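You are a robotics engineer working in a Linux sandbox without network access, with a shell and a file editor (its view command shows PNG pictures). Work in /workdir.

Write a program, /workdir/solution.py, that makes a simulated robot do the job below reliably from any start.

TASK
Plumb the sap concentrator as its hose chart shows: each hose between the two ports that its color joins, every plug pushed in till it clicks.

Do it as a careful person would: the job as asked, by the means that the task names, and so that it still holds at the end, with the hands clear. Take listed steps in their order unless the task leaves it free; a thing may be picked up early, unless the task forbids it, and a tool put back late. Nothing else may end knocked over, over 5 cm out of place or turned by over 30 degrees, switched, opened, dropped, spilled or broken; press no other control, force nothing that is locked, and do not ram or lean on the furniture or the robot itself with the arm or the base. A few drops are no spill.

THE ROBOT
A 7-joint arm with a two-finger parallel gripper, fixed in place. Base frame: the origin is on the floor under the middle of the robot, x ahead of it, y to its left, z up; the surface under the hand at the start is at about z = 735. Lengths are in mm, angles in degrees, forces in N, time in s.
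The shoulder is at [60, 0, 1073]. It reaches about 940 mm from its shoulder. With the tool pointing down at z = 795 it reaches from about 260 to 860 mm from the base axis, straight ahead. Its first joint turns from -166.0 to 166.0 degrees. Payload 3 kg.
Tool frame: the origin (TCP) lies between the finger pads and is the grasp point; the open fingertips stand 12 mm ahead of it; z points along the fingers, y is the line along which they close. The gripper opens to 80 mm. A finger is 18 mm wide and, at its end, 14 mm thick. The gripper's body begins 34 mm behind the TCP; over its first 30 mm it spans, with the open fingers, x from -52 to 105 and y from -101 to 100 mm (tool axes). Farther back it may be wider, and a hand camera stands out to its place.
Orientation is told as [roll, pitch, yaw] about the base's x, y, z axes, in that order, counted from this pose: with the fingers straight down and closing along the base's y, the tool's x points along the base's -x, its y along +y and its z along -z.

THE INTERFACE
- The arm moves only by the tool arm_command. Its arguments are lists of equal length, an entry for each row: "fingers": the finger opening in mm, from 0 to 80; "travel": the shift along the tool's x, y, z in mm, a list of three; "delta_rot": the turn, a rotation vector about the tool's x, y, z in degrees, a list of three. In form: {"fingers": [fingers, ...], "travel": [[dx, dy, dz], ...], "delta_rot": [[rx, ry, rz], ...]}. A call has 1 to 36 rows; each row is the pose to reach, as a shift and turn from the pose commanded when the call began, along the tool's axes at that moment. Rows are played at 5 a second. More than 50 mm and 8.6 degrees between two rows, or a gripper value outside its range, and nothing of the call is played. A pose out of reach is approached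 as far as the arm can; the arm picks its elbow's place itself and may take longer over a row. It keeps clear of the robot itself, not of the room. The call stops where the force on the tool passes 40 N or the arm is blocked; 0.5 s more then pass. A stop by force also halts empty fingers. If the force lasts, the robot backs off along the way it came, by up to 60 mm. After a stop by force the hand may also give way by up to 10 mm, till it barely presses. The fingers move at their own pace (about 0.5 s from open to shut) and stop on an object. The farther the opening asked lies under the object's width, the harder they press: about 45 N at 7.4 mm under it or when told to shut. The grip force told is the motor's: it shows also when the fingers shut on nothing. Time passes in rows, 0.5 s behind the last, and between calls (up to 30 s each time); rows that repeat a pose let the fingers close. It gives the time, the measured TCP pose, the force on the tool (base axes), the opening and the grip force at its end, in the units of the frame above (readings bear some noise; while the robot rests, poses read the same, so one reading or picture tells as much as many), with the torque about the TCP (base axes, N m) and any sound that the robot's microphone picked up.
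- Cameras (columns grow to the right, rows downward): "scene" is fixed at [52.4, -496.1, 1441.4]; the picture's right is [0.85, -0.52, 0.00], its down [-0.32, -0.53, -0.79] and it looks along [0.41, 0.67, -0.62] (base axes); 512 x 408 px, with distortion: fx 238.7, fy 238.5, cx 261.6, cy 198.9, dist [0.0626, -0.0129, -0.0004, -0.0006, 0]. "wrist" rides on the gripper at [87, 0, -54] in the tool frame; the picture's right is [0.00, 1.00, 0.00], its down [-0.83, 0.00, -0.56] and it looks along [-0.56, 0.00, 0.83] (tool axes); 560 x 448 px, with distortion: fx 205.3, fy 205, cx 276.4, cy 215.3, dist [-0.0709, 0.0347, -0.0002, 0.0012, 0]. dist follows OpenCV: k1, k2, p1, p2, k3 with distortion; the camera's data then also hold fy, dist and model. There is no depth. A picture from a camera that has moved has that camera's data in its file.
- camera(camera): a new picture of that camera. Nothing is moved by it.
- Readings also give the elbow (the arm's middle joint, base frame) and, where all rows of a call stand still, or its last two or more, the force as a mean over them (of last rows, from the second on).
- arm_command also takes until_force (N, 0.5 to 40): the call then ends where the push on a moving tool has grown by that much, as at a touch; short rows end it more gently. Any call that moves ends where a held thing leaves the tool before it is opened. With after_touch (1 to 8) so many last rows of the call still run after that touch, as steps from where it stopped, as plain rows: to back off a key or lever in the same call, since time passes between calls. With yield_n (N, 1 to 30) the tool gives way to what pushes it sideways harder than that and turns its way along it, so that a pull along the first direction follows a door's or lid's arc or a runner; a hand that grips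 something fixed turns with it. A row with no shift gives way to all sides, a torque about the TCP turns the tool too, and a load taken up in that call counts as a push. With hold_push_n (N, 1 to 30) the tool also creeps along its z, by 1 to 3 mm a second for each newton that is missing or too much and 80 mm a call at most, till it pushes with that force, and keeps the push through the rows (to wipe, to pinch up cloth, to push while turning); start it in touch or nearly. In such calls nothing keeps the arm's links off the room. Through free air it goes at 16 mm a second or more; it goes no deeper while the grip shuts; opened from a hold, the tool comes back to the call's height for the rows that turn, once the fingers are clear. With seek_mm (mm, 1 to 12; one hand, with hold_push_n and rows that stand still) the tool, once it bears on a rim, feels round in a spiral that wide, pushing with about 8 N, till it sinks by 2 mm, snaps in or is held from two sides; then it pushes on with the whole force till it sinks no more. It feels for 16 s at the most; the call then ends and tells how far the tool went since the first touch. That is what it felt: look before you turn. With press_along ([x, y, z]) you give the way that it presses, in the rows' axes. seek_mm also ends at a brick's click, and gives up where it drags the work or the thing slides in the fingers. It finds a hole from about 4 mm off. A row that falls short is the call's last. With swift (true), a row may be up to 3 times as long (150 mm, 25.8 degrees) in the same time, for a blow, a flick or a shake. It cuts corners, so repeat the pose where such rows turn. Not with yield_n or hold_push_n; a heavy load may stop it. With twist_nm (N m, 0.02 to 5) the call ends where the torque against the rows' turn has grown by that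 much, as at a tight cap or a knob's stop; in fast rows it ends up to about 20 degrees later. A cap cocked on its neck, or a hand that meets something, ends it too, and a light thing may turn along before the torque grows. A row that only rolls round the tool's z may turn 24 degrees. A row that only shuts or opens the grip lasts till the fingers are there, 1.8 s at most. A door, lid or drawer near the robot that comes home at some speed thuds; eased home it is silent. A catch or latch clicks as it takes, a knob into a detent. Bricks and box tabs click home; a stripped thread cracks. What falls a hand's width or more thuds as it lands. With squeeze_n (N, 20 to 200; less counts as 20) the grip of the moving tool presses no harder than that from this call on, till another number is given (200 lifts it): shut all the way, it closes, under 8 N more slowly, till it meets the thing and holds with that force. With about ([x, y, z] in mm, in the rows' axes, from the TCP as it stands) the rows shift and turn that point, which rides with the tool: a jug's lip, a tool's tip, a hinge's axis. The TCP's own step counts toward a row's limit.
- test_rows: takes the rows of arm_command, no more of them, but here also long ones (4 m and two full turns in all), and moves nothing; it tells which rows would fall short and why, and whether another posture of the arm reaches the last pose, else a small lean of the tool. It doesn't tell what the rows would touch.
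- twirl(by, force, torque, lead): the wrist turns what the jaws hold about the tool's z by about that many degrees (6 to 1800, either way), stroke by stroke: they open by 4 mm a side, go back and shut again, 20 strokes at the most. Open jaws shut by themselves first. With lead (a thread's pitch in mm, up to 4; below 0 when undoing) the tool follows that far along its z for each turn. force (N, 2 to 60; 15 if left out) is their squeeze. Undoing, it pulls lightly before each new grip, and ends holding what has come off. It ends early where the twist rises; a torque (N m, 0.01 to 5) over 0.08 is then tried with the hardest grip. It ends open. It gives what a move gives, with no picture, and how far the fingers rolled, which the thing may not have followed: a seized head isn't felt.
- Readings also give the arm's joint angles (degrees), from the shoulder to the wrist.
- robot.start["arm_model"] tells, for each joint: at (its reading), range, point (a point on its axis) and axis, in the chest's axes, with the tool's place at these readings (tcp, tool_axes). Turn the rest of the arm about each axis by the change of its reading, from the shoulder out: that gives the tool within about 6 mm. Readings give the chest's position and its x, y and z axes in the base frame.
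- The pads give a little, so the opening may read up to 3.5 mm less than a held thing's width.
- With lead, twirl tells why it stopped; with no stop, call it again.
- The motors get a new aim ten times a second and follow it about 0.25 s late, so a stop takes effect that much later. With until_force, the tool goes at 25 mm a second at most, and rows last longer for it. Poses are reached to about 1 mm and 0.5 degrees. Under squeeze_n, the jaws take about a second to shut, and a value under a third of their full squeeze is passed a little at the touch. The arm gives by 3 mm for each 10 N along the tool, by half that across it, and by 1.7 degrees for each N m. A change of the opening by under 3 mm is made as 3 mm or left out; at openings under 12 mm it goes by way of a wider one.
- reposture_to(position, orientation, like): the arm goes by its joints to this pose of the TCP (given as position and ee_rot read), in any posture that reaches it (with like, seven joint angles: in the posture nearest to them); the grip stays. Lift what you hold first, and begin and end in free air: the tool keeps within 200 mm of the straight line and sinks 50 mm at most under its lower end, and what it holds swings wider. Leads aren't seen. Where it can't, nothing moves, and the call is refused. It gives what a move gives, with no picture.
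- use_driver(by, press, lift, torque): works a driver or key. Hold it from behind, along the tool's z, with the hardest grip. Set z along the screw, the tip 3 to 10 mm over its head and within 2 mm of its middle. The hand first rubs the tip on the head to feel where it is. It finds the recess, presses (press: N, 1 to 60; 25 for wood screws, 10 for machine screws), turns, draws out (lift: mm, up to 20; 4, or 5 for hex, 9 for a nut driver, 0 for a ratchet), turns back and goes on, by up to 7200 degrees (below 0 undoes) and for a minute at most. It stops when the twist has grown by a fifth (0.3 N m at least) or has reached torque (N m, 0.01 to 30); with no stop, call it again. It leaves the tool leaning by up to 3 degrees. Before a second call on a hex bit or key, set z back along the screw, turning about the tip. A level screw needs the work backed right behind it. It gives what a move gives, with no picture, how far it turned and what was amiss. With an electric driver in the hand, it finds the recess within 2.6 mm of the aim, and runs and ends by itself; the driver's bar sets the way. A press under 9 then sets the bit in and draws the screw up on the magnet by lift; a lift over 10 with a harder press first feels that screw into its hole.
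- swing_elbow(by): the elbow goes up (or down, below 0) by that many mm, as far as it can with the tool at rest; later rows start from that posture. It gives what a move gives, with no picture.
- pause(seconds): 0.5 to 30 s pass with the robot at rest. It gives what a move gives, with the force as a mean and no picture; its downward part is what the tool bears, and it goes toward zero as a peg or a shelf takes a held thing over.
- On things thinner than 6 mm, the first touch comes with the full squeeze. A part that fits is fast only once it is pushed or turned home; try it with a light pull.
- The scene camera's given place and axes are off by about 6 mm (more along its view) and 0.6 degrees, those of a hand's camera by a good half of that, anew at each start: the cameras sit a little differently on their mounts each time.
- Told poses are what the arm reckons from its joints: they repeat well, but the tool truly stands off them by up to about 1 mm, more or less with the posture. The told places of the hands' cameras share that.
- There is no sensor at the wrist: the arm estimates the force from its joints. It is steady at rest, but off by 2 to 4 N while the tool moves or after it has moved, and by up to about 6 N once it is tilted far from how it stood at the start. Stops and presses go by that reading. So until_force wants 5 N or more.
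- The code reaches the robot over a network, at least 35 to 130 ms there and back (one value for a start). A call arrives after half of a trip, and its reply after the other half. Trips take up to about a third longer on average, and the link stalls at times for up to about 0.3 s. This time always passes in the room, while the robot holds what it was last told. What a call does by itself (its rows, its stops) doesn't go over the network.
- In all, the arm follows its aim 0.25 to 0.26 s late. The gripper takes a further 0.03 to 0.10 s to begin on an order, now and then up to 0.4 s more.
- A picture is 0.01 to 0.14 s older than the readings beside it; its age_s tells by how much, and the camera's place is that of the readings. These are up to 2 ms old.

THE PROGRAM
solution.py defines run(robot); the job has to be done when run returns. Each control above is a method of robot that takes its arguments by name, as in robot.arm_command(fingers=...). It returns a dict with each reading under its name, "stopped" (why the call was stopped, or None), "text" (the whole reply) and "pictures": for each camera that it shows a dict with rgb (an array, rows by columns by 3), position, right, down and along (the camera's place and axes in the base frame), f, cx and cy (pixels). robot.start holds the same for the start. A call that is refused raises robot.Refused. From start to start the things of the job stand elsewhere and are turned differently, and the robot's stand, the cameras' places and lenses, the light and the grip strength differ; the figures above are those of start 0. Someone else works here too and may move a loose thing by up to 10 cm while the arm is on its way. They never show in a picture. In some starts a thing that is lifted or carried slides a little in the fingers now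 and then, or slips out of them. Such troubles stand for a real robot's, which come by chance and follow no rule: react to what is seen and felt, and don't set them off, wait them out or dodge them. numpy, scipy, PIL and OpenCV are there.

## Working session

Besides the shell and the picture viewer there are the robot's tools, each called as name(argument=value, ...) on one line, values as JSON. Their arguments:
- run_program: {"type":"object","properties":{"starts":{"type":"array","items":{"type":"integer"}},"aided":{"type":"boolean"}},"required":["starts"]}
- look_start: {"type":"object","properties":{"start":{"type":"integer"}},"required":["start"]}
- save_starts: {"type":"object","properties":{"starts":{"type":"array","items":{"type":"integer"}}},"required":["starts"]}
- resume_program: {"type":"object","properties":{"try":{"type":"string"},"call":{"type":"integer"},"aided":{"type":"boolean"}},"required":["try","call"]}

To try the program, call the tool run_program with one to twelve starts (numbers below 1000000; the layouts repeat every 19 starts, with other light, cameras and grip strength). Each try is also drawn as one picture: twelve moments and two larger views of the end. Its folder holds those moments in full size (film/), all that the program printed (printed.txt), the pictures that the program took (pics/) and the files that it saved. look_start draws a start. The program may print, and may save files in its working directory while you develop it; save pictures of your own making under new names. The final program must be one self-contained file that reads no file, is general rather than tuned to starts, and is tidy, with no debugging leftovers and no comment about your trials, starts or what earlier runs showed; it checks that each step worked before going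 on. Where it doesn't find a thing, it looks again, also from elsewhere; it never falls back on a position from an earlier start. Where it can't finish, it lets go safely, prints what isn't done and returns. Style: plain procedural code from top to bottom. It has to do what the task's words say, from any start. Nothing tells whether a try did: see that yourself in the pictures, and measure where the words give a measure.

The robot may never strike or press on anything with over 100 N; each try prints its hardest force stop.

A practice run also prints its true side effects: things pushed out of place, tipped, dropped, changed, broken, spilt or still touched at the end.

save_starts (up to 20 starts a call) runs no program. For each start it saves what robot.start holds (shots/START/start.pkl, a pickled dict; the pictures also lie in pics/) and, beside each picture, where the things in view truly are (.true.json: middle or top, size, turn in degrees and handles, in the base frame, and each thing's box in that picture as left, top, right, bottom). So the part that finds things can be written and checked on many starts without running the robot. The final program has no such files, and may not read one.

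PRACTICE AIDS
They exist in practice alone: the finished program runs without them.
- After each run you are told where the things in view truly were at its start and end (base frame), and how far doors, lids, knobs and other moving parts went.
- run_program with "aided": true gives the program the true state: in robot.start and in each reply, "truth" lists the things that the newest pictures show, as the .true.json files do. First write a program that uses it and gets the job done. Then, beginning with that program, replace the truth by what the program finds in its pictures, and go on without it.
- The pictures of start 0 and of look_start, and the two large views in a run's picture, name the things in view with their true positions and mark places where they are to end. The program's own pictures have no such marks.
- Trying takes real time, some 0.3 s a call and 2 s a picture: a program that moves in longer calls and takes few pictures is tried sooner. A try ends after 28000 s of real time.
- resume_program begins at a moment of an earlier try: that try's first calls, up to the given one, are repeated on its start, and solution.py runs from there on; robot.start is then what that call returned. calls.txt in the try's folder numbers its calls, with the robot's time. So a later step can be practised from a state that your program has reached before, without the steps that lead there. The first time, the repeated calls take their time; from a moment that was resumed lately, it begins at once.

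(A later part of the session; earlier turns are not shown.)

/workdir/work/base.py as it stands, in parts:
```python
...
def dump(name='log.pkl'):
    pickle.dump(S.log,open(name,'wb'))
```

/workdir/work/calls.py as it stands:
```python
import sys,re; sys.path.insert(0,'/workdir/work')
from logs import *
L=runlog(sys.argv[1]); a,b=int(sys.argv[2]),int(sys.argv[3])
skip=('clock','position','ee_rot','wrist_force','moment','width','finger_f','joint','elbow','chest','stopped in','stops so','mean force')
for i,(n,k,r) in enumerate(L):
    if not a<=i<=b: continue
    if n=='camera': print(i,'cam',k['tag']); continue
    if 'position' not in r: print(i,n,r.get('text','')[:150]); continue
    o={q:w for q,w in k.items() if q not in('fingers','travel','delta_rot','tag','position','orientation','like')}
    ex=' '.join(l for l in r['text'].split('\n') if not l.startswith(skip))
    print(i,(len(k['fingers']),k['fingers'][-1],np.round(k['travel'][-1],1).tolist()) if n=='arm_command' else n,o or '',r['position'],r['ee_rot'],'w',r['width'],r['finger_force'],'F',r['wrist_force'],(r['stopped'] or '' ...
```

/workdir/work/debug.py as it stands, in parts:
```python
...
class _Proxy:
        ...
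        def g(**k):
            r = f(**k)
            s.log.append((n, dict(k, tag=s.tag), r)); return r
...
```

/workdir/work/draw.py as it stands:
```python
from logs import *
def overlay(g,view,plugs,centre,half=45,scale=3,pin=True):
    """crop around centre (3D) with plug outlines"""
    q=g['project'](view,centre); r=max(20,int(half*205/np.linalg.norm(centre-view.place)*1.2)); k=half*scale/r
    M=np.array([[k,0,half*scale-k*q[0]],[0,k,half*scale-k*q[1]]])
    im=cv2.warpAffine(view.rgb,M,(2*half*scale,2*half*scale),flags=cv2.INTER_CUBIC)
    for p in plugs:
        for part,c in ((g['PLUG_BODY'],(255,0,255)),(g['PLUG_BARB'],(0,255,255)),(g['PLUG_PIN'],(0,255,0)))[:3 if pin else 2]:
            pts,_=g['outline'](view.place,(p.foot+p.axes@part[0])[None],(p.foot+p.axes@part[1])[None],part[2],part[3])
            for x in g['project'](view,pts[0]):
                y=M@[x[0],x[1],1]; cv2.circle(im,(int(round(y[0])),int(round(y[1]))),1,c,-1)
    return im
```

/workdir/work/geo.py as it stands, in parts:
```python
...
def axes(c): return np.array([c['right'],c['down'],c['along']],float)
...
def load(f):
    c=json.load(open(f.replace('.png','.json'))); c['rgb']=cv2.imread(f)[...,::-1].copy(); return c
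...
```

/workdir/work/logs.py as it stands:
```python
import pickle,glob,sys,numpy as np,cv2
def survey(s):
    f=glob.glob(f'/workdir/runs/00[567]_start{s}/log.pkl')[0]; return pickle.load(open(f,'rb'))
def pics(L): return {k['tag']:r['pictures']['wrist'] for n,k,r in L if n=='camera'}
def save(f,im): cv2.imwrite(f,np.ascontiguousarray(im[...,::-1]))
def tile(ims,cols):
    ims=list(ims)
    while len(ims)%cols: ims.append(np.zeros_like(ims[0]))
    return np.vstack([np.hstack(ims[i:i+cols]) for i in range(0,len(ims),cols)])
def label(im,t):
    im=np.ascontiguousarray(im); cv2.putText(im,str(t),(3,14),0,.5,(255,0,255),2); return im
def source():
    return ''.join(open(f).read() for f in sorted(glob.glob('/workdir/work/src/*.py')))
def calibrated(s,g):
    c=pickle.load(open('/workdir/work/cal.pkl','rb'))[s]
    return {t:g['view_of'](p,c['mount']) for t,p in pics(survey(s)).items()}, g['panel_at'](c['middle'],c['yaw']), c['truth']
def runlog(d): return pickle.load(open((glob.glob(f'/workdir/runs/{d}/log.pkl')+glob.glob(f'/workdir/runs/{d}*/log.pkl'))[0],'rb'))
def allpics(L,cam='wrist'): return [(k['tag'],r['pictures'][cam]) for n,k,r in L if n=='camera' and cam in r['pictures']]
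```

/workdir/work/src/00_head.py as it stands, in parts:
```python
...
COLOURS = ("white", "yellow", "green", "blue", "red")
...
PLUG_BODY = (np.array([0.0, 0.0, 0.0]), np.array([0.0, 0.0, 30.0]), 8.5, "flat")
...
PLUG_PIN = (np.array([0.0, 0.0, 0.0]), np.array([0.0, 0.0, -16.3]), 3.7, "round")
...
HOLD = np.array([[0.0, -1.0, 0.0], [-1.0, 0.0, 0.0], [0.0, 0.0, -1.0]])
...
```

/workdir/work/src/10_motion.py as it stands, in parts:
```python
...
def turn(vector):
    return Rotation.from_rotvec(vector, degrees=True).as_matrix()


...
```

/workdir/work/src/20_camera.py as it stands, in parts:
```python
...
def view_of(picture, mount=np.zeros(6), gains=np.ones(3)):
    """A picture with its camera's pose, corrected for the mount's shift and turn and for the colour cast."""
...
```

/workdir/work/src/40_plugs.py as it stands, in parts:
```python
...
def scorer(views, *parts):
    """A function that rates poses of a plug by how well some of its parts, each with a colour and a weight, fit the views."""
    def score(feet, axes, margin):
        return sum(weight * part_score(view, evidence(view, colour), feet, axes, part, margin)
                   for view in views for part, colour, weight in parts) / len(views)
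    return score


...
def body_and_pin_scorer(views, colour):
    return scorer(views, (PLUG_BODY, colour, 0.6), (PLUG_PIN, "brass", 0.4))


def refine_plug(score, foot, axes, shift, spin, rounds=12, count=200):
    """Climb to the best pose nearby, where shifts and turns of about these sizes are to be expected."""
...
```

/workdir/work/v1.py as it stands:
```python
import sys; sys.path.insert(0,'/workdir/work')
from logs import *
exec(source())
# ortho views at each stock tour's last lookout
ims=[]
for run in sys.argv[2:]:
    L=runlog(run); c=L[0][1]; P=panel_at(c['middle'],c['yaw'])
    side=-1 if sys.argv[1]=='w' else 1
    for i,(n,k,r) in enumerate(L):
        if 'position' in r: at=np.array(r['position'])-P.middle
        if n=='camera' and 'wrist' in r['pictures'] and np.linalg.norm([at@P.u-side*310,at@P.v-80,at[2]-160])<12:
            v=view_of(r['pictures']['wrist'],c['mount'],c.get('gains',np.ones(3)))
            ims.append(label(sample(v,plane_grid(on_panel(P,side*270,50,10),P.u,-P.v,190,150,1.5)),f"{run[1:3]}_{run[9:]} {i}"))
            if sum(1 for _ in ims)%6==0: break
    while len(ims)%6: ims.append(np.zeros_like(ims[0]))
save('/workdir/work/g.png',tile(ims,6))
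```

```bash
cd /workdir/work; python3 v1.py w 030_start33; python3 calls.py 030_start33 0 60 | grep -v cam | cut -c1-200 | sed -n '8,14p;24,32p;42,50p'
```

```text
7 (3, 31.0, [76.1, 0.7, 15.0])  [240.9, 457.3, 841.3] [-0.2, -0.1, 29.9] w 30.8 0.1 F [-0.2, 0.7, -0.6]  
9 (3, 31.0, [-0.7, 0.1, 23.6]) {'until_force': 15} [240.5, 458.2, 817.3] [-0.3, -0.1, 30.0] w 30.8 0.1 F [0.2, 0.9, 0.5]  
10 (2, 31.0, [-0.6, -0.5, -0.2]) {'until_force': 15} [241.9, 457.8, 817.5] [0.2, -0.1, 30.0] w 30.8 0.1 F [-0.6, 2.1, -0.7]  
11 (2, 31.0, [0.4, 0.5, -0.0]) {'until_force': 15} [240.7, 458.0, 817.3] [0.2, -0.1, 30.0] w 30.8 0.2 F [1.2, 0.1, 0.7]  
12 (4, 31.0, [-0.5, -0.4, 34.8]) {'until_force': 9} [241.7, 458.3, 783.3] [-0.2, 0.3, 29.9] w 30.8 0.1 F [-0.5, -0.2, 3.0]  
13 (4, 0.0, [0.0, 0.0, 0.0])  [241.9, 457.2, 783.2] [-0.2, 0.3, 30.1] w 16.9 40.2 F [-1.8, 0.9, 1.6]  
14 (11, 0.0, [0.0, 0.0, 0.0]) {'until_force': 15} [242.3, 457.2, 783.4] [-0.3, 0.6, 99.8] w 16.6 39.2 F [2.5, -2.0, -1.1]  
29 (20, 0.0, [0.0, 0.0, 0.0]) {'until_force': 15} [241.5, 458.0, 783.1] [-0.3, 0.0, -43.9] w 16.8 39.8 F [-1.6, 3.3, 1.1]  
30 (2, 0.0, [-2.2, -0.8, 0.9]) {'until_force': 15} [241.6, 457.7, 783.1] [0.0, 0.2, -44.3] w 16.8 40.0 F [-5.0, 9.7, 2.0]  
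31 (2, 0.0, [-1.9, -0.7, 0.9]) {'until_force': 15} [241.5, 457.6, 783.1] [0.1, -0.2, -44.1] w 16.8 40.4 F [-7.6, 10.5, 3.6]  
32 (3, 31.0, [0.0, 0.0, 0.0])  [241.5, 457.6, 783.0] [0.1, -0.2, -44.2] w 30.8 0.0 F [-0.8, 0.1, 1.6]  
33 (3, 31.0, [0.0, 0.0, -35.0])  [243.9, 452.7, 815.3] [-0.1, -0.7, -44.2] w 30.8 0.0 F [-1.0, -0.2, -1.9]  
34 (3, 31.0, [-5.4, -1.7, -28.1])  [246.6, 447.7, 844.0] [-0.1, -0.7, -44.2] w 30.8 0.0 F [0.5, 1.5, -0.1]  
35 (2, 31.0, [5.4, 1.7, -2.2])  [244.0, 453.3, 845.2] [0.1, -0.3, -44.2] w 30.8 0.0 F [0.6, -0.2, -0.2]  
36 (13, 80.0, [50.7, 83.1, -75.0])  [265.2, 548.2, 920.1] [-0.3, 12.2, 45.2] w 79.8 0.1 F [0.4, -1.3, -2.6]  
40 (4, 31.0, [-8.6, -47.0, 64.6])  [295.0, 511.3, 855.3] [-0.1, 0.0, 45.2] w 31.2 0.1 F [-1.6, 0.9, -0.7]  
52 (3, 31.0, [0.0, 0.0, 0.0])  [241.0, 459.3, 782.8] [0.1, 0.0, 77.8] w 30.6 0.1 F [-3.6, 0.7, 1.6]  
53 (3, 31.0, [-0.0, 0.0, -35.0])  [237.3, 455.7, 815.2] [0.9, 0.7, 77.8] w 30.9 0.1 F [1.6, -0.1, 0.2]  
54 (3, 31.0, [4.3, 3.0, -28.3])  [234.2, 452.9, 843.5] [0.9, 0.7, 77.9] w 30.9 0.0 F [0.7, 1.2, -0.4]  
55 (6, 80.0, [-95.8, -7.8, -75.0])  [262.8, 545.7, 917.1] [0.1, 12.9, 45.2] w 79.6 0.0 F [1.0, -1.5, -0.5]  
56 (2, 80.0, [-2.2, -0.3, -4.7])  [264.9, 547.7, 921.3] [-0.1, 12.4, 45.2] w 79.6 0.0 F [0.3, -1.1, -1.3]  
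```

View /workdir/work/g.png

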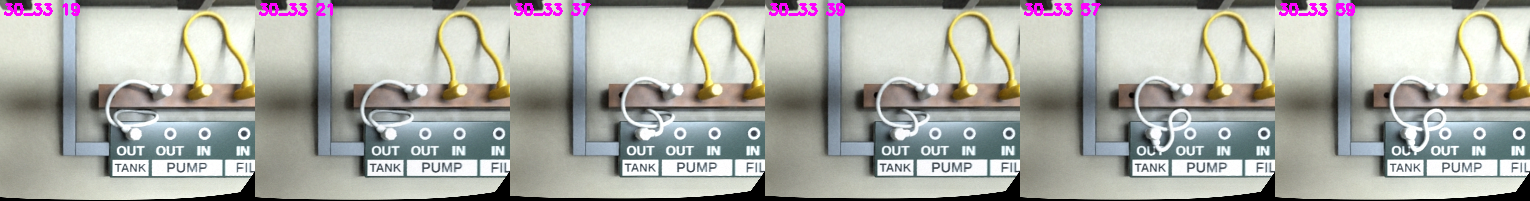

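```bash
cd /workdir/work; cat mkheld.py; python3 -c "
import pickle,collections
H=pickle.load(open('held.pkl','rb')); print(len(H),collections.Counter((h['kind'],h['what']) for h in H)); print(H[0]['truth'])
print(collections.Counter(min(h['truth']['tilt'],30)//3*3 for h in H))"
```

```text
import sys,os,re; sys.path.insert(0,'/workdir/work')
from draw import *
exec(source()); out=[]
for d in sorted(glob.glob('/workdir/runs/0[1-9]*_start*')):
    run=os.path.basename(d)
    if int(run[:3])<16 or not os.path.exists(d+'/notes.txt') or not os.path.exists(d+'/log.pkl'): continue
    N=open(d+'/notes.txt').read().split('\n')
    if not re.match(r'1\d stock',N[0]): continue
    L=pickle.load(open(d+'/log.pkl','rb')); c=L[0][1]
    Pn=panel_at(c['middle'],c['yaw']); n0=int(N[0].split()[0])
    cams=[i for i,(n,k,r) in enumerate(L) if n=='camera']; pic=lambda i: L[i][2]['pictures']['wrist']
    gains=white_balance([view_of(pic(i),c['mount']) for i in [i for i in cams if i<=n0][-6:]],Pn); kind=None
    for line in N:
        m=re.match(r'\d+ (pick|loose) (white|yellow|green|blue|red)',line)
        if m: colour=m[2]; kind='deep'; pv=np.zeros(3); along=21
        m=re.match(r'\d+ plan .* slant (\S+) \[(.*)\] (\S+) wall',line)
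        if m: kind='pinch'; pv=np.array(m[2].split(),float); along=float(m[3])
        m=re.match(r'(\d+) (held|upright)',line)
        if not m: continue
        i=int(m[1]); r=L[i-1][2]; at=np.array(r['position']); ax=tool_axes(*r['ee_rot'][::-1])
        T=[t for t in L[i][2].get('truth',[]) if t['name']==colour+' hose plug']
        if not T or r['width']<12: continue
        t=min(T,key=lambda t:np.linalg.norm(t['centre']-at))
        if np.linalg.norm(t['centre']-at)>45: continue
        out.append(dict(run=run,i=i,colour=colour,kind=kind,what=m[2],pic=pic(i),mount=c['mount'],gains=gains,at=at,axes=ax,truth=t,foot=pv+along*UP,width=r['width']))
pickle.dump(out,open('/workdir/work/held.pkl','wb')); print(len(out))
251 Counter({('deep', 'held'): 212, ('pinch', 'held'): 22, ('pinch', 'upright'): 17})
{'name': 'white hose plug', 'centre': [180.0, 709.0, 818.0], 'size': [17.0, 26.0, 50.0], 'yaw': -1.0, 'tilt': 15, 'foot_top_z': [790.0, 846.0]}
Counter({0: 181, 3: 45, 9: 8, 12: 6, 15: 5, 30: 3, 6: 2, 18: 1})
```

```bash
cd /workdir/work; cat > b10.py <<'E'
import sys,os,re; sys.path.insert(0,'/workdir/work')
from draw import *
exec(source()); g=globals(); ims=[]
PIN_TIP=(np.array([0,0,-8.]),np.array([0,0,-16.3]),3.7,'round')
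out=[]
for p in pickle.load(open('/workdir/work/held.pkl','rb')):
    v=view_of(p['pic'],p['mount'],p['gains']); t=p['truth']; score=scorer([v],(PLUG_BODY,p['colour'],.6),(PIN_TIP,'brass',.4))
    sc=lambda feet,axes,m: score(p['at']+feet@p['axes'].T,p['axes']@axes,m)
    pit=lambda f: np.degrees(np.arctan2(-f.axes[0,2],-f.axes[2,2]))
    A=HOLD.T
    nom=refine_plug(sc,p['foot'],A,(3,1.5,0),(0.5,4,0))
    poses=[(p['foot']+[x,0,z]+24*(A[:,2]-(turn([0,s,0])@A)[:,2]),turn([0,s,0])@A) for x in range(-12,13,2) for z in range(-4,19,3) for s in range(-90,91,6)]
    F=np.array([a for a,b in poses]); X=np.array([b for a,b in poses]); S=sc(F,X,2.5)
    fits=[refine_plug(sc,F[k],X[k],(2,1,3),(0.5,5,0),rounds=8) for k in np.argsort(-S)[:5]]
    f=max(fits,key=lambda f:f.score)
    tc=p['axes'].T@(t['centre']-p['at'])
    out.append((p['run'],p['i'],p['colour'],p['kind'],t['tilt'],tc,nom.score,pit(nom),nom.foot+5*nom.axes[:,2],f.score,pit(f),f.foot+5*f.axes[:,2],p['foot']))
pickle.dump(out,open('b10.pkl','wb'))
E
time python3 b10.py; cat > b11.py <<'E'
import pickle,numpy as np
O=pickle.load(open('b10.pkl','rb')); N=[]
for run,i,c,kind,tilt,tc,ns,np_,nc,fs,fp,fc,foot in O:
    off=np.array([-4.5,0,0]) if kind=='deep' else 0
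    d=tc-off-(foot+[0,0,-5])
    if tilt>6 or abs(d[2])>3.5 or (kind=='deep' and abs(d[0])>4) or fs>ns+0.12:
        print(run[1:3],run[9:],i,c[:3],kind,'true t',tilt,d[[0,2]].round(),f'| nom {ns:.2f} p{np_:.0f}',(nc+off-tc)[[0,2]].round(),f'| free {fs:.2f} p{fp:.0f}',(fc+off-tc)[[0,2]].round())
    elif kind=='deep': N.append([np_,*(nc+off-tc)[[0,2]],fp,*(fc+off-tc)[[0,2]],fs-ns])
N=np.array(N); print(len(N),N.mean(0).round(2),N.std(0).round(2),np.abs(N).max(0).round(2))
E
python3 b11.py
```

```text
19 1 48 whi pinch true t 15 [-5.  0.] | nom 0.42 p-3 [ 5. -0.] | free 0.53 p-24 [ 6. -2.]
19 1 50 whi pinch true t 15 [-5. -0.] | nom 0.51 p-14 [ 7. -0.] | free 0.53 p-24 [ 6. -2.]
19 1 83 whi deep true t 3 [2. 1.] | nom 0.74 p2 [ 1. -1.] | free 0.90 p92 [ 1. -3.]
19 14 102 whi deep true t 5 [-2. 14.] | nom 0.73 p5 [ 13. -14.] | free 0.80 p3 [0. 2.]
19 14 106 whi deep true t 5 [-1. 13.] | nom 0.68 p3 [ 12. -13.] | free 0.80 p6 [-3.  5.]
19 14 160 whi deep true t 4 [ 2. -6.] | nom 0.77 p5 [-7.  6.] | free 0.80 p9 [-5.  5.]
19 2 48 red deep true t 10 [-3. 13.] | nom 0.54 p6 [ 13. -13.] | free 0.79 p13 [-3.  5.]
19 2 53 red deep true t 10 [-3. 13.] | nom 0.52 p4 [ 13. -13.] | free 0.76 p12 [-3.  5.]
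19 4 139 whi deep true t 11 [-9.  1.] | nom 0.51 p-8 [ 4. -1.] | free 0.52 p-7 [0. 2.]
19 4 144 whi deep true t 12 [-8.  1.] | nom 0.52 p-8 [ 3. -1.] | free 0.51 p-13 [ 6. -5.]
19 4 148 whi deep true t 13 [-8.  1.] | nom 0.42 p-4 [ 1. -1.] | free 0.46 p-11 [-6.  6.]
19 4 151 whi deep true t 13 [-8. -0.] | nom 0.38 p-8 [ 2. -0.] | free 0.43 p-15 [ 5. -3.]
19 4 206 whi pinch true t 12 [1. 4.] | nom 0.71 p0 [11. -4.] | free 0.77 p16 [1. 3.]
19 4 208 whi pinch true t 11 [1. 4.] | nom 0.81 p8 [ 8. -4.] | free 0.81 p11 [ 8. -6.]
20 2 50 red deep true t 2 [-0. -0.] | nom 0.69 p-1 [2. 0.] | free 0.83 p2 [-4.  6.]
20 2 101 red pinch true t 2 [1. 2.] | nom 0.54 p0 [ 3. -2.] | free 0.68 p6 [-5.  5.]
20 2 103 red pinch true t 2 [1. 1.] | nom 0.44 p1 [ 2. -1.] | free 0.65 p6 [-10.  12.]
20 5 48 red deep true t 3 [-1. -1.] | nom 0.68 p0 [2. 1.] | free 0.82 p4 [-5.  8.]
20 5 108 red pinch true t 1 [4. 1.] | nom 0.48 p-1 [ 1. -1.] | free 0.63 p-1 [-8.  9.]
21 33 406 yel deep true t 1 [ 7. -1.] | nom 0.80 p-6 [1. 1.] | free 0.81 p-4 [-1.  3.]
21 33 534 blu deep true t 1 [-1. 12.] | nom 0.35 p-6 [ 10. -12.] | free 0.70 p4 [-4.  4.]
21 33 538 blu deep true t 0 [-1. 11.] | nom 0.40 p-2 [ 10. -11.] | free 0.75 p3 [-5.  5.]
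21 33 561 blu deep true t 3 [-2.  6.] | nom 0.42 p-3 [ 7. -6.] | free 0.77 p1 [-8.  8.]
21 33 567 blu deep true t 2 [-2.  6.] | nom 0.42 p-1 [ 7. -6.] | free 0.73 p1 [-8.  8.]
21 35 49 whi deep true t 11 [ 5. 20.] | nom 0.22 p2 [ -5. -20.] | free 0.42 p-62 [-35. -26.]
21 35 55 whi deep true t 11 [ 6. 19.] | nom 0.22 p-1 [ -7. -19.] | free 0.43 p-61 [-35. -26.]
21 35 120 yel deep true t 1 [0. 1.] | nom 0.67 p-3 [ 2. -1.] | free 0.80 p-1 [-4.  5.]
21 35 226 blu deep true t 2 [-0. -0.] | nom 0.75 p-8 [3. 0.] | free 0.88 p-3 [-3.  4.]
21 35 247 red deep true t 1 [-1. 12.] | nom 0.54 p-2 [ 11. -12.] | free 0.72 p-2 [-2.  3.]
21 35 253 red deep true t 1 [-1. 11.] | nom 0.50 p-0 [ 11. -11.] | free 0.64 p3 [-6.  8.]
21 36 94 yel deep true t 3 [-1.  5.] | nom 0.60 p-2 [ 5. -5.] | free 0.78 p-5 [-1.  3.]
21 36 100 yel deep true t 2 [-1.  5.] | nom 0.63 p-5 [ 6. -5.] | free 0.80 p-5 [-2.  4.]
21 36 117 gre deep true t 0 [2. 0.] | nom 0.79 p-9 [ 2. -0.] | free 0.96 p-2 [-4.  5.]
21 36 135 gre deep true t 2 [-2.  7.] | nom 0.61 p-3 [ 7. -7.] | free 0.75 p-1 [-8.  9.]
21 36 141 gre deep true t 2 [-3.  6.] | nom 0.63 p-2 [ 7. -6.] | free 0.77 p-2 [-2.  4.]
21 36 164 blu deep true t 0 [-0. -1.] | nom 0.75 p-0 [1. 1.] | free 0.88 p1 [-6.  8.]
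21 36 185 blu deep true t 3 [1. 6.] | nom 0.63 p0 [ 6. -6.] | free 0.87 p5 [-8.  8.]
21 36 190 blu deep true t 3 [0. 5.] | nom 0.69 p1 [ 6. -5.] | free 0.91 p5 [-6.  8.]
21 36 208 red deep true t 0 [ 0. -1.] | nom 0.67 p-5 [1. 1.] | free 0.82 p-1 [-4.  6.]
21 36 228 red deep true t 3 [-0.  2.] | nom 0.59 p-4 [ 3. -2.] | free 0.79 p-2 [-6.  8.]
21 38 96 yel deep true t 4 [ 6. -0.] | nom 0.71 p-9 [2. 0.] | free 0.71 p-11 [ 3. -0.]
21 38 115 gre deep true t 1 [ 0. -1.] | nom 0.68 p-4 [0. 1.] | free 0.85 p1 [-6.  6.]
21 38 158 blu deep true t 0 [0. 0.] | nom 0.79 p-8 [ 3. -0.] | free 0.93 p-1 [-4.  4.]
21 38 175 blu deep true t 3 [-2.  5.] | nom 0.40 p-2 [ 6. -5.] | free 0.77 p0 [-8.  9.]
21 38 181 blu deep true t 3 [-2.  5.] | nom 0.49 p1 [ 4. -5.] | free 0.80 p1 [-10.  11.]
21 38 222 red deep true t 3 [-1. 11.] | nom 0.46 p-7 [ 10. -11.] | free 0.74 p-3 [-3.  4.]
21 38 228 red deep true t 1 [-1. 10.] | nom 0.48 p-3 [ 10. -10.] | free 0.81 p-3 [-3.  5.]
21 39 49 whi pinch true t 99 [ 27. -22.] | nom 0.24 p-2 [-21.  22.] | free 0.36 p-59 [-32.   7.]
21 39 263 yel deep true t 12 [ 0. 18.] | nom 0.46 p7 [ 13. -18.] | free 0.78 p10 [ 5. -7.]
21 39 269 yel deep true t 13 [ 0. 17.] | nom 0.45 p8 [ 13. -17.] | free 0.66 p11 [ 2. -1.]
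21 39 335 gre deep true t 3 [-0. -0.] | nom 0.61 p-4 [1. 0.] | free 0.82 p2 [-7.  7.]
21 39 358 blu deep true t 0 [0. 0.] | nom 0.69 p1 [ 0. -0.] | free 0.87 p5 [-9.  9.]
21 39 380 blu deep true t 1 [-0.  4.] | nom 0.56 p2 [ 4. -4.] | free 0.81 p3 [-8.  9.]
21 39 385 blu deep true t 1 [0. 5.] | nom 0.60 p-0 [ 4. -5.] | free 0.83 p5 [-10.   9.]
21 39 425 red deep true t 2 [-1. 11.] | nom 0.55 p-5 [ 11. -11.] | free 0.74 p-4 [-1.  2.]
21 39 429 red deep true t 1 [-1. 11.] | nom 0.59 p-1 [ 10. -11.] | free 0.69 p-3 [-2.  3.]
21 40 69 yel deep true t 1 [-3.  5.] | nom 0.60 p1 [ 5. -5.] | free 0.83 p0 [-4.  7.]
21 40 75 yel deep true t 0 [-3.  5.] | nom 0.63 p2 [ 5. -5.] | free 0.78 p3 [-6.  7.]
21 40 133 gre deep true t 0 [-1. -0.] | nom 0.66 p-10 [5. 0.] | free 0.83 p2 [-5.  9.]
21 40 177 blu deep true t 0 [-0. -0.] | nom 0.73 p-8 [4. 0.] | free 0.87 p-1 [-5.  7.]
21 40 298 red pinch true t 1 [1. 1.] | nom 0.43 p-0 [ 2. -1.] | free 0.59 p1 [-9. 12.]
21 41 75 yel deep true t 0 [-4.  0.] | nom 0.63 p-4 [ 3. -0.] | free 0.78 p-0 [-5.  6.]
21 41 95 yel deep true t 0 [-1.  1.] | nom 0.71 p-4 [ 2. -1.] | free 0.84 p1 [-4.  5.]
21 41 135 gre deep true t 2 [-2.  5.] | nom 0.58 p-3 [ 6. -5.] | free 0.79 p-3 [-4.  7.]
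21 41 141 gre deep true t 3 [-2.  5.] | nom 0.55 p-2 [ 7. -5.] | free 0.79 p-3 [-4.  6.]
21 41 159 blu deep true t 0 [-1.  1.] | nom 0.70 p-9 [ 4. -1.] | free 0.86 p-1 [-4.  5.]
21 41 176 blu deep true t 1 [-0. -0.] | nom 0.72 p-5 [2. 0.] | free 0.87 p-3 [-4.  5.]
21 42 198 gre deep true t 1 [-0. 12.] | nom 0.45 p-10 [ 12. -12.] | free 0.63 p-5 [-3.  5.]
21 42 204 gre deep true t 1 [ 0. 10.] | nom 0.44 p-5 [  8. -10.] | free 0.61 p-0 [-8.  8.]
21 42 221 gre deep true t 2 [-1. -1.] | nom 0.59 p-2 [1. 1.] | free 0.73 p-0 [-7.  8.]
21 42 244 blu deep true t 0 [-2. -0.] | nom 0.59 p-7 [ 3. -0.] | free 0.74 p0 [-3.  4.]
21 42 264 blu deep true t 2 [-2. 14.] | nom 0.27 p-6 [ 13. -14.] | free 0.51 p-7 [-2.  5.]
21 42 268 blu deep true t 1 [-1. 14.] | nom 0.27 p-6 [ 12. -14.] | free 0.55 p-6 [-1.  1.]
21 42 312 red deep true t 3 [-3.  6.] | nom 0.43 p-6 [ 6. -6.] | free 0.63 p-4 [-2.  4.]
21 42 316 red deep true t 3 [-2.  6.] | nom 0.49 p-9 [ 6. -6.] | free 0.68 p-5 [-2.  3.]
21 43 113 gre deep true t 1 [-1.  0.] | nom 0.67 p-9 [ 3. -1.] | free 0.81 p4 [-6.  7.]
21 43 136 gre deep true t 1 [-1.  0.] | nom 0.63 p2 [-0. -0.] | free 0.76 p1 [-7.  6.]
21 43 156 blu deep true t 1 [ 1. -0.] | nom 0.72 p-7 [2. 0.] | free 0.90 p5 [-6.  6.]
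21 43 180 blu deep true t 1 [-1.  0.] | nom 0.63 p-10 [ 3. -0.] | free 0.84 p2 [-6.  7.]
21 43 322 red deep true t 5 [ 1. 20.] | nom 0.36 p10 [ 12. -20.] | free 0.98 p1 [1. 2.]
21 43 328 red deep true t 5 [-0. 20.] | nom 0.31 p7 [ 13. -20.] | free 0.96 p-1 [1. 2.]
21 43 381 red pinch true t 1 [-0.  2.] | nom 0.43 p-9 [ 6. -3.] | free 0.57 p2 [-6.  7.]
21 44 172 gre deep true t 3 [-1. -1.] | nom 0.68 p-11 [2. 1.] | free 0.84 p-5 [-5.  6.]
21 44 193 blu deep true t 1 [-2.  0.] | nom 0.72 p-10 [ 4. -0.] | free 0.86 p-0 [-6.  7.]
21 44 236 red deep true t 0 [-2.  0.] | nom 0.69 p-12 [ 4. -0.] | free 0.81 p-3 [-5.  6.]
21 44 259 red deep true t 1 [-2.  3.] | nom 0.58 p-5 [ 4. -3.] | free 0.80 p-3 [-6.  7.]
28 33 72 gre deep true t 0 [0. 0.] | nom 0.64 p-5 [ 2. -0.] | free 0.81 p2 [-5.  5.]
28 33 90 gre deep true t 2 [-0. -1.] | nom 0.66 p0 [-1.  1.] | free 0.79 p-2 [-6.  7.]
28 33 111 blu deep true t 0 [-1. -0.] | nom 0.66 p-3 [2. 0.] | free 0.85 p-0 [-5.  6.]
28 33 130 blu deep true t 16 [12.  7.] | nom 0.84 p8 [ 6. -7.] | free 0.90 p15 [-2.  2.]
28 33 154 red deep true t 1 [-2. 17.] | nom 0.31 p9 [  9. -17.] | free 0.77 p-1 [-5.  6.]
28 33 158 red deep true t 2 [-2. 17.] | nom 0.26 p5 [ 12. -17.] | free 0.77 p-2 [-4.  6.]
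28 33 222 whi deep true t 51 [13.  4.] | nom 0.48 p-1 [-7. -4.] | free 0.62 p44 [-1. -4.]
28 37 113 gre deep true t 0 [-2. -0.] | nom 0.52 p-8 [5. 0.] | free 0.68 p3 [-4.  5.]
28 37 151 blu deep true t 0 [-1.  1.] | nom 0.65 p4 [ 2. -1.] | free 0.81 p6 [-4.  5.]
28 37 171 blu deep true t 2 [-1. -1.] | nom 0.63 p-5 [3. 1.] | free 0.80 p3 [-5.  6.]
28 37 247 red deep true t 0 [-1.  0.] | nom 0.60 p1 [ 2. -0.] | free 0.74 p-0 [-2.  4.]
28 39 75 gre deep true t 0 [0. 0.] | nom 0.56 p-4 [ 3. -0.] | free 0.78 p6 [-7.  7.]
28 39 137 blu deep true t 2 [-2. -1.] | nom 0.52 p-5 [3. 1.] | free 0.78 p5 [-8.  8.]
28 39 176 red deep true t 2 [-1. -0.] | nom 0.57 p-5 [3. 0.] | free 0.74 p-4 [-3.  4.]
28 39 280 whi pinch true t 15 [-1.  5.] | nom 0.34 p3 [ 4. -5.] | free 0.43 p-19 [ 0. -0.]
28 39 282 whi pinch true t 15 [-1.  4.] | nom 0.40 p-6 [ 4. -4.] | free 0.48 p-51 [-22. -19.]
28 42 30 yel deep true t 0 [-1. -0.] | nom 0.64 p-3 [2. 0.] | free 0.76 p-4 [-3.  5.]
28 42 71 gre deep true t 0 [-2. -1.] | nom 0.59 p-6 [2. 1.] | free 0.75 p1 [-5.  7.]
28 42 93 gre deep true t 0 [-2. -1.] | nom 0.57 p-5 [2. 1.] | free 0.71 p1 [-6.  8.]
28 42 113 blu deep true t 0 [-1.  1.] | nom 0.61 p-9 [ 4. -1.] | free 0.78 p1 [-5.  6.]
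28 42 157 red deep true t 0 [-0. -0.] | nom 0.64 p-3 [2. 0.] | free 0.77 p4 [-4.  5.]
28 42 290 whi pinch true t 9 [-2.  4.] | nom 0.36 p-0 [ 6. -4.] | free 0.44 p-14 [2. 1.]
28 42 292 whi pinch true t 9 [-2.  4.] | nom 0.36 p-3 [ 5. -4.] | free 0.47 p94 [ 12. -12.]
28 42 300 whi pinch true t 20 [-6.  3.] | nom 0.40 p4 [ 7. -3.] | free 0.52 p-75 [ -2. -12.]
28 42 356 whi pinch true t 65 [22. -7.] | nom 0.19 p-0 [-22.   7.] | free 0.87 p46 [ 2. -0.]
28 44 113 gre deep true t 1 [-2.  0.] | nom 0.67 p-10 [ 4. -0.] | free 0.79 p0 [-7.  8.]
28 44 136 gre deep true t 2 [-1. -1.] | nom 0.69 p-11 [2. 1.] | free 0.81 p-4 [-5.  6.]
28 44 224 red deep true t 1 [-1. -0.] | nom 0.62 p-13 [ 4. -0.] | free 0.81 p-2 [-5.  6.]
28 49 48 whi deep true t 4 [-2. -1.] | nom 0.61 p-3 [-0.  1.] | free 0.74 p-6 [-15.  17.]
28 49 113 gre deep true t 0 [-1. -1.] | nom 0.71 p-6 [1. 1.] | free 0.84 p-0 [-6.  6.]
28 49 154 blu deep true t 0 [-1.  1.] | nom 0.72 p-2 [ 2. -1.] | free 0.90 p0 [-5.  5.]
28 49 174 blu deep true t 1 [-1.  1.] | nom 0.73 p-0 [ 2. -1.] | free 0.86 p-3 [-4.  5.]
28 49 195 red deep true t 0 [-2. -0.] | nom 0.65 p-0 [2. 0.] | free 0.78 p2 [-4.  6.]
109 [-4.46  1.9   0.18  0.53 -4.11  5.23  0.06] [4.18 1.12 0.71 9.69 3.   2.44 0.04] [14.59  4.9   3.   90.5  13.58 15.09  0.12]
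real	1m5.234s
user	1m1.311s
sys	0m3.883s
```

```bash
cd /workdir/work; cat > b12.py <<'E'
import sys,os,re; sys.path.insert(0,'/workdir/work')
from draw import *
exec(source()); g=globals(); ims=[]
C=[]
for p in pickle.load(open('/workdir/work/held.pkl','rb')):
    t=p['truth']; tc=p['axes'].T@(t['centre']-p['at'])
    if p['kind']=='deep' and t['tilt']<=1 and abs(tc[2]-16)<1.5 and abs(tc[0]+4.5)<2.5:
        v=view_of(p['pic'],p['mount'],p['gains']); score=body_and_pin_scorer([v],p['colour'])
        f=refine_plug(lambda feet,axes,m: score(p['at']+feet@p['axes'].T,p['axes']@axes,m),np.array([tc[0]+4.5,0,tc[2]+5]),HOLD.T,(0,1.5,0),(0,0,0),rounds=5)
        C.append((p,v,p['at']+p['axes']@f.foot,p['axes']@f.axes))
print(len(C))
# mean colour profiles in plug frame, along centre line and across
import collections
for col in COLOURS:
    S=[c for c in C if c[0]['colour']==col]
    def sc(part,c2): return np.mean([scorer([v],(part,c2,1))(f[None],a[None],1.3)[0] for p,v,f,a in S])
    Z=lambda z: np.array([0,0,z],float)
    best=lambda xs,fn: xs[np.argmax([fn(x) for x in xs])].round(2)
    print(col,len(S),'r',best(np.arange(7,9.5,.1),lambda r: sc((Z(0),Z(30),r,'flat'),col)),
      'top',best(np.arange(25,35,.25),lambda z: sc((Z(0),Z(z),8,'flat'),col)),'foot',best(np.arange(-5,5,.25),lambda z: sc((Z(z),Z(30),8,'flat'),col)),
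      'pin r',best(np.arange(2.5,5,.1),lambda r: sc((Z(-7),Z(-16.3),r,'round'),'brass')),'tip',best(np.arange(-20,-12,.25),lambda z: sc((Z(z+9),Z(z),3.7,'round'),'brass')))
    for p,v,f,a in S[:5]: ims.append(overlay(g,v,[SimpleNamespace(foot=f,axes=a)],f+a@[0,0,8],26,5))
save('/workdir/work/g.png',tile(ims[::2],6))
E
python3 b12.py
```

```text
103
white 22 r 7.7 top 27.25 foot -2.25 pin r 3.5 tip -17.5
yellow 22 r 8.4 top 27.0 foot -1.75 pin r 3.3 tip -16.5
green 22 r 8.2 top 26.75 foot -1.75 pin r 3.4 tip -17.25
blue 19 r 8.2 top 26.75 foot -1.5 pin r 3.4 tip -17.5
red 18 r 8.4 top 26.75 foot -1.75 pin r 3.4 tip -17.5
```

View /workdir/work/g.png

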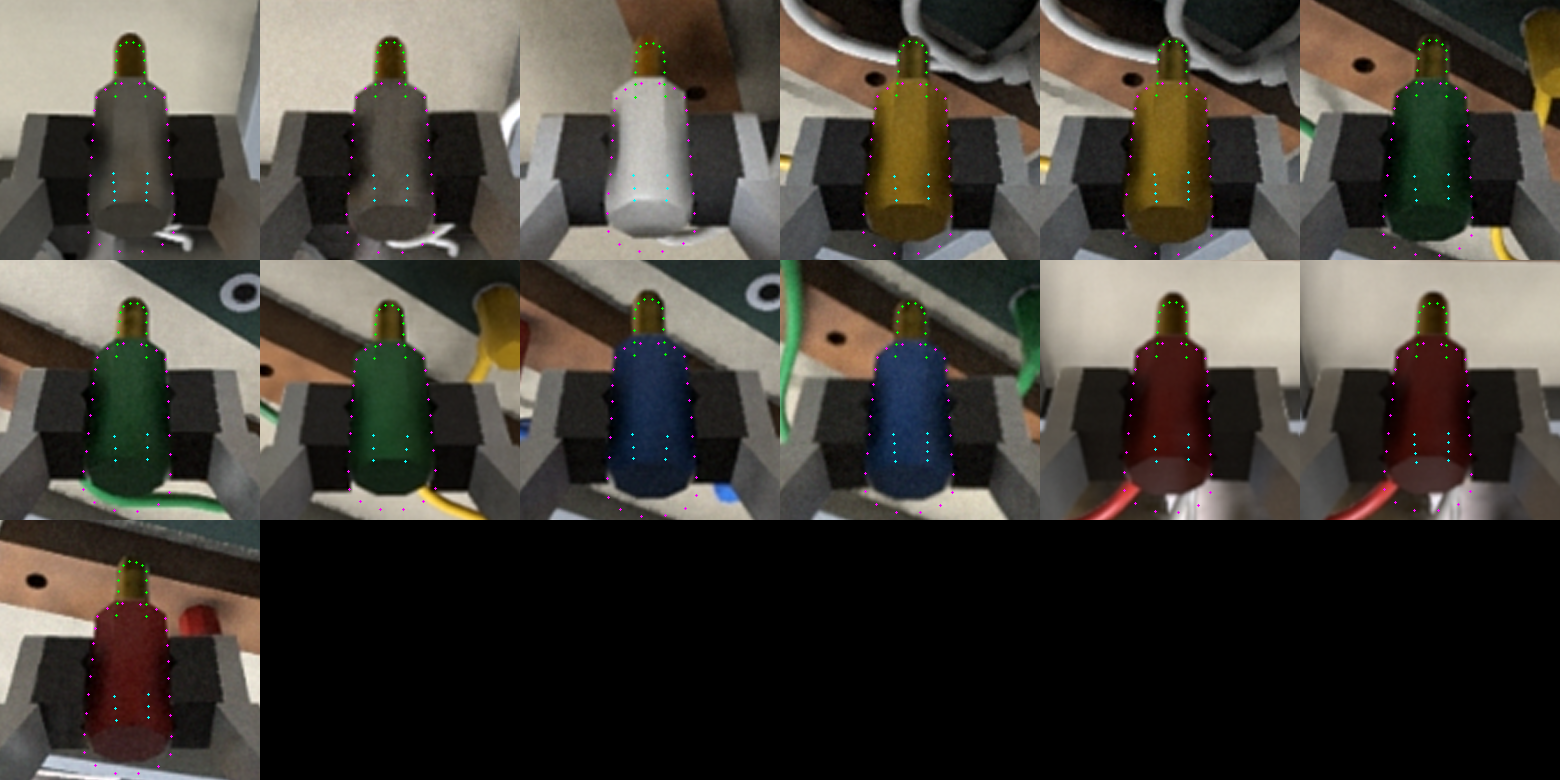

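```bash
cd /workdir/work; cat ../runs/029_start42/printed.txt | cut -c1-160 | head -24; python3 calls.py 029_start42 20 34 | cut -c1-190; python3 - <<'E'
import sys; sys.path.insert(0,'/workdir/work')
from logs import *
L=runlog('029_start42'); ims=[]
for i,(n,k,r) in enumerate(L):
    if n=='camera' and i>=15: ims.append(label(cv2.resize(r['pictures']['wrist']['rgb'][170:370,176:376],None,fx=1.5,fy=1.5,interpolation=cv2.INTER_CUBIC),i))
save('g.png',tile(ims[:15],5))
E
```

```text
s0.62 uvh [-255.  -36.   10.] tilt 76 top 118 barb 24 el 16
   20 [-255.  -42.   85.] 80.2 [0.1, 3.3, 1.1]  tilt 77 [-5.  0. 74.]
20 plan 186 pinch 68 slant 64 [4.  0.  5.5] 24.0 wall (-369, -10, 0) 
[[-0.4  -0.92  0.03]
 [-0.89  0.38 -0.24]
 [ 0.21 -0.12 -0.97]] [ 0. -1. -0.]
   28 [-270.  -18.   18.] 16.0 [0.8, 2.9, 1.6]  tilt 79 [26. -5. 14.]
   30 [-269.  -19.   85.] 16.0 [0.3, 2.7, 1.9]  tilt 79 [26. -6. 14.]
   32 [-415.  -11.   86.] 15.6 [2.4, 0.2, 0.9]  tilt 53 [26. -5. 14.]
   36 [-417.  -10.   20.] 15.6 [2.3, 2.6, 2.2]  tilt 53 [26. -5. 15.]
   38 [-407.  -10.   24.] 15.6 [-2.8, 8.2, 0.2]  tilt 37 [23. -4. 20.]
   40 [-400.  -10.   28.] 15.6 [-2.7, 6.9, -0.7]  tilt 27 [21. -4. 22.]
   42 [-394.  -10.   31.] 15.6 [-1.2, 7.7, 1.1]  tilt 19 [18. -5. 23.]
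   44 [-388.  -10.   34.] 15.6 [-3.2, 7.5, 1.3]  tilt 10 [15. -5. 26.]
   46 [-381.  -11.   34.] 15.6 [-2.7, 6.9, 1.8]  tilt 1 [11. -4. 27.]
   48 [-377.  -11.   34.] 15.6 [-2.7, 8.8, 0.2]  tilt 8 [ 6. -4. 28.]
   50 [-378.  -11.   34.] 15.6 [-3.4, 8.0, 1.3]  tilt 7 [ 5. -4. 28.]
   52 [-378.  -11.   34.] 15.6 [-3.5, 7.1, 1.0]  tilt 7 [ 4. -4. 28.]
   54 [-378.  -11.   34.] 15.6 [-3.4, 7.5, 0.5]  tilt 7 [ 4. -4. 28.]
   56 [-385.  -10.   33.] 15.6 [0.3, 3.0, 0.8]  tilt 6 [ 4. -4. 28.]
20 cam dbg
21 (5, 31.0, [-23.6, 15.1, 0.0])  [226.2, 521.5, 845.9] [-7.2, 12.1, 66.0] w 30.8 0.1 F [-0.5, 0.8, 0.6]  
22 (3, 31.0, [-18.6, 8.4, 28.8]) {'until_force': 15} [225.9, 534.6, 813.4] [-7.2, 12.1, 65.9] w 30.8 0.1 F [0.1, 0.2, 1.3]  
23 (2, 31.0, [-0.2, -0.7, 0.4]) {'until_force': 15} [227.3, 534.2, 812.5] [-6.7, 12.0, 66.0] w 30.8 0.0 F [0.7, 1.7, 1.3]  
24 (2, 31.0, [0.2, 0.6, -0.6]) {'until_force': 15} [226.3, 535.1, 813.5] [-7.2, 12.1, 65.9] w 30.8 0.0 F [1.5, 1.1, 0.8]  
25 (4, 31.0, [0.3, -0.4, 35.6]) {'until_force': 9} [227.4, 525.5, 778.8] [-7.2, 12.1, 65.9] w 30.8 0.1 F [0.9, 2.4, 0.9]  
26 (2, 31.0, [4.7, -0.4, 1.1]) {'until_force': 9} [226.4, 520.9, 779.0] [-7.2, 12.0, 65.9] w 30.8 0.0 F [0.9, 3.4, 1.2]  
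27 (4, 0.0, [0.0, 0.0, 0.0])  [226.1, 521.0, 778.8] [-6.9, 11.7, 66.0] w 16.0 44.2 F [0.8, 2.9, 1.6]  
28 cam dbg
29 (4, 0.0, [14.3, -8.1, -64.8]) {'until_force': 18} [225.9, 519.7, 845.9] [-6.8, 11.7, 66.0] w 16.0 44.4 F [0.3, 2.7, 1.9]  
30 cam dbg
31 (11, 0.0, [-58.6, 131.3, -28.7]) {'until_force': 18} [128.5, 628.9, 846.8] [-0.3, -13.6, 134.9] w 15.6 43.7 F [2.4, 0.2, 0.9]  
32 cam dbg
33 (6, 0.0, [15.4, 0.0, 64.0]) {'until_force': 12} [128.2, 629.2, 780.1] [-0.4, -13.6, 134.9] w 15.6 43.8 F [1.5, 1.6, 2.1]  
34 (2, 0.0, [-0.6, -0.6, 0.1]) {'until_force': 12} [128.6, 630.1, 780.4] [0.3, -13.9, 135.1] w 15.6 44.5 F [1.2, 2.8, 2.3]  
```

View /workdir/work/g.png

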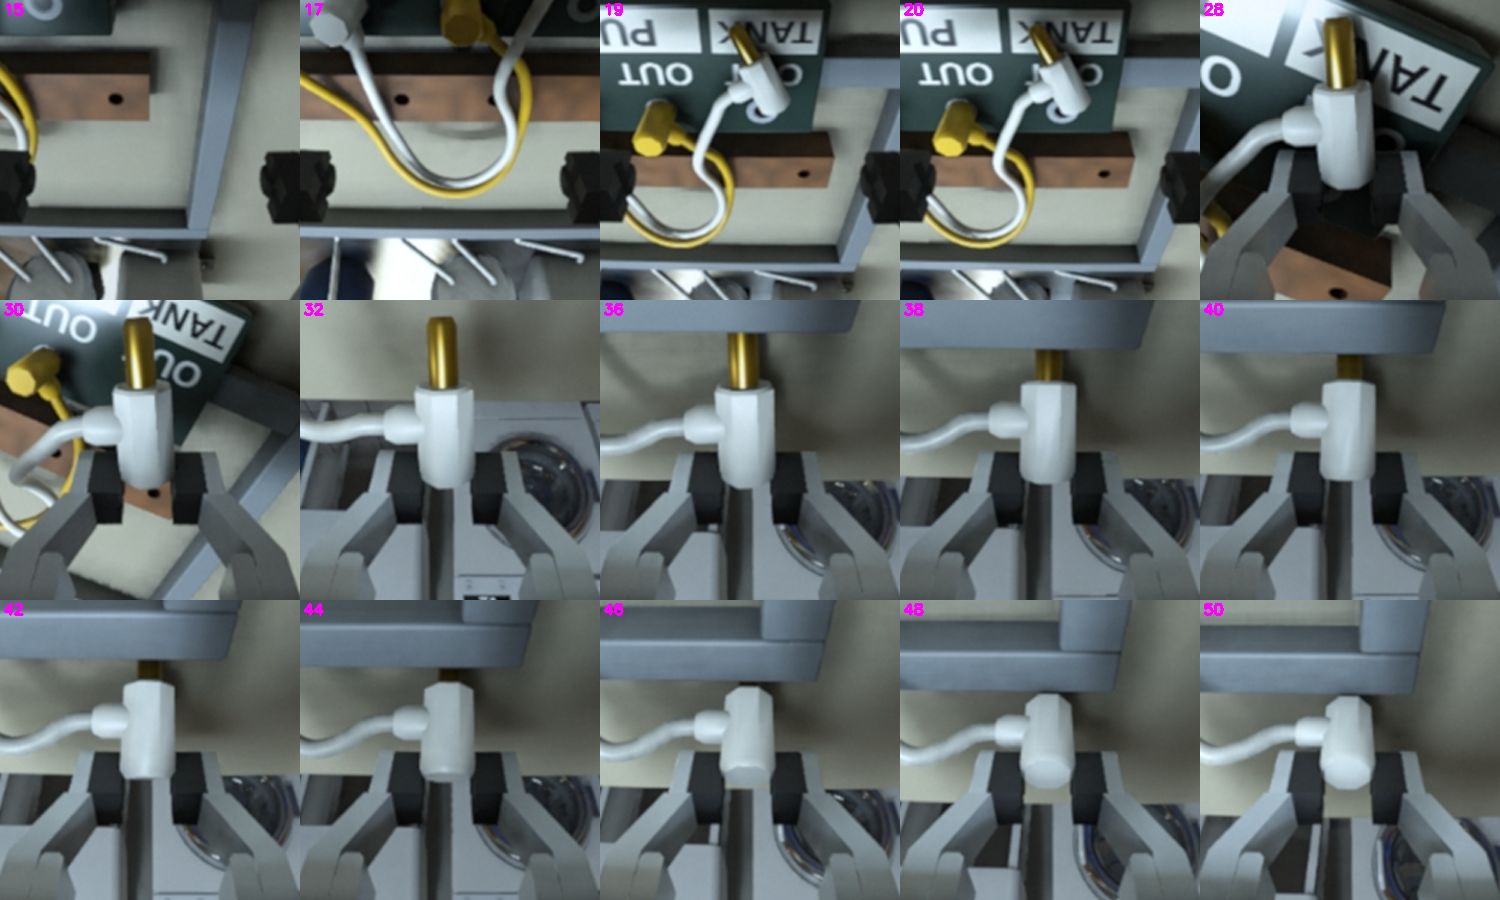

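```bash
cd /workdir/work
cat > b13.py <<'E'
import sys,os,re; sys.path.insert(0,'/workdir/work')
from draw import *
exec(source()); g=globals()
H=pickle.load(open('/workdir/work/held.pkl','rb')); Z=lambda z: np.array([0,0,z],float)
pit=lambda f: np.degrees(np.arctan2(-f.axes[0,2],-f.axes[2,2]))
def tv(p):
    v=view_of(p['pic'],p['mount'],p['gains']); v.place=p['axes'].T@(v.place-p['at']); v.axes=v.axes@p['axes']; return v
V=[tv(p) for p in H]
for name,body,pin in (('old',PLUG_BODY,PLUG_PIN),('a',(Z(0.5),Z(29.2),8.1,'flat'),(Z(-7.5),Z(-15.8),3.4,'round')),('b',(Z(0.5),Z(28.7),8.1,'flat'),(Z(-7),Z(-15.5),3.4,'round'))):
  for sp in (2,7):
    N=[];T=[]
    for p,v in zip(H,V):
        t=p['truth']; tc=p['axes'].T@(t['centre']-p['at'])
        if t['tilt']>30: continue
        off=np.array([-4.5,0,0]) if p['kind']=='deep' else 0*tc
        z=tc[2]+5
        foot=p['foot'].copy(); 
        if abs(z-foot[2])>2.5: foot[2]=z
        f=refine_plug(scorer([v],(body,p['colour'],.6),(pin,'brass',.4)),foot,HOLD.T,(4,1.5,0),(0.5,sp,0))
        e=(f.foot+5*f.axes[:,2]+off-tc)[0]; tip=(f.foot-20*f.axes[:,2])[0]
        if t['tilt']<=2 and p['kind']=='deep': N.append([pit(f),e,tip-(tc-off)[0],f.score])
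        if t['tilt']>=9: T.append(f"{p['colour'][0]}{t['tilt']}:{pit(f):.0f}")
    N=np.array(N); print(name,sp,len(N),N.mean(0).round(2),N.std(0).round(2),np.abs(N).max(0).round(1)); print('   ',' '.join(T))
E
time python3 b13.py
```

```text
old 2 161 [-2.89  2.02  0.76  0.58] [3.1  1.28 1.3  0.07] [11.5  5.9  4.5  0.8]
    w15:-0 w15:-1 r10:-1 r10:5 w11:-5 w12:-5 w13:-2 w13:-2 w12:2 w11:5 w11:2 w11:3 y12:-3 y13:-1 b16:-0 w15:-0 w15:0 w9:-7 w9:-4 w20:-1
old 7 161 [-5.76  2.11 -0.39  0.59] [4.97 1.29 2.11 0.07] [16.9  6.   6.1  0.8]
    w15:-19 w15:-16 r10:14 r10:13 w11:-8 w12:-8 w13:-14 w13:-9 w12:9 w11:9 w11:0 w11:3 y12:-4 y13:11 b16:12 w15:-17 w15:1 w9:-13 w9:-9 w20:-18
a 2 161 [-1.56  2.08  1.4   0.77] [2.07 0.99 1.03 0.07] [7.7 4.8 4.8 1. ]
    w15:-7 w15:-6 r10:6 r10:6 w11:-5 w12:-5 w13:-4 w13:-5 w12:6 w11:7 w11:4 w11:3 y12:1 y13:1 b16:1 w15:-5 w15:2 w9:-2 w9:-1 w20:-6
a 7 161 [-2.25  2.13  1.15  0.77] [3.11 1.   1.27 0.08] [9.2 4.7 5.4 1. ]
    w15:-13 w15:-10 r10:10 r10:8 w11:-9 w12:-7 w13:-10 w13:-5 w12:11 w11:7 w11:5 w11:5 y12:-2 y13:2 b16:11 w15:-13 w15:5 w9:-8 w9:-5 w20:-14
b 2 161 [-0.75  1.99  1.67  0.77] [1.63 0.9  0.99 0.08] [5.7 4.4 4.5 1. ]
    w15:-6 w15:-4 r10:7 r10:6 w11:-5 w12:-4 w13:-3 w13:-3 w12:6 w11:8 w11:4 w11:4 y12:-1 y13:2 b16:2 w15:-4 w15:3 w9:-2 w9:-0 w20:-5
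b 7 161 [-1.13  2.06  1.57  0.78] [2.7  0.92 1.24 0.08] [7.6 4.5 5.3 1. ]
    w15:-12 w15:-9 r10:12 r10:9 w11:-8 w12:-6 w13:-11 w13:-4 w12:10 w11:9 w11:6 w11:6 y12:-1 y13:3 b16:12 w15:-8 w15:5 w9:-7 w9:-2 w20:-13
real	1m8.794s
user	1m4.635s
sys	0m3.523s
```

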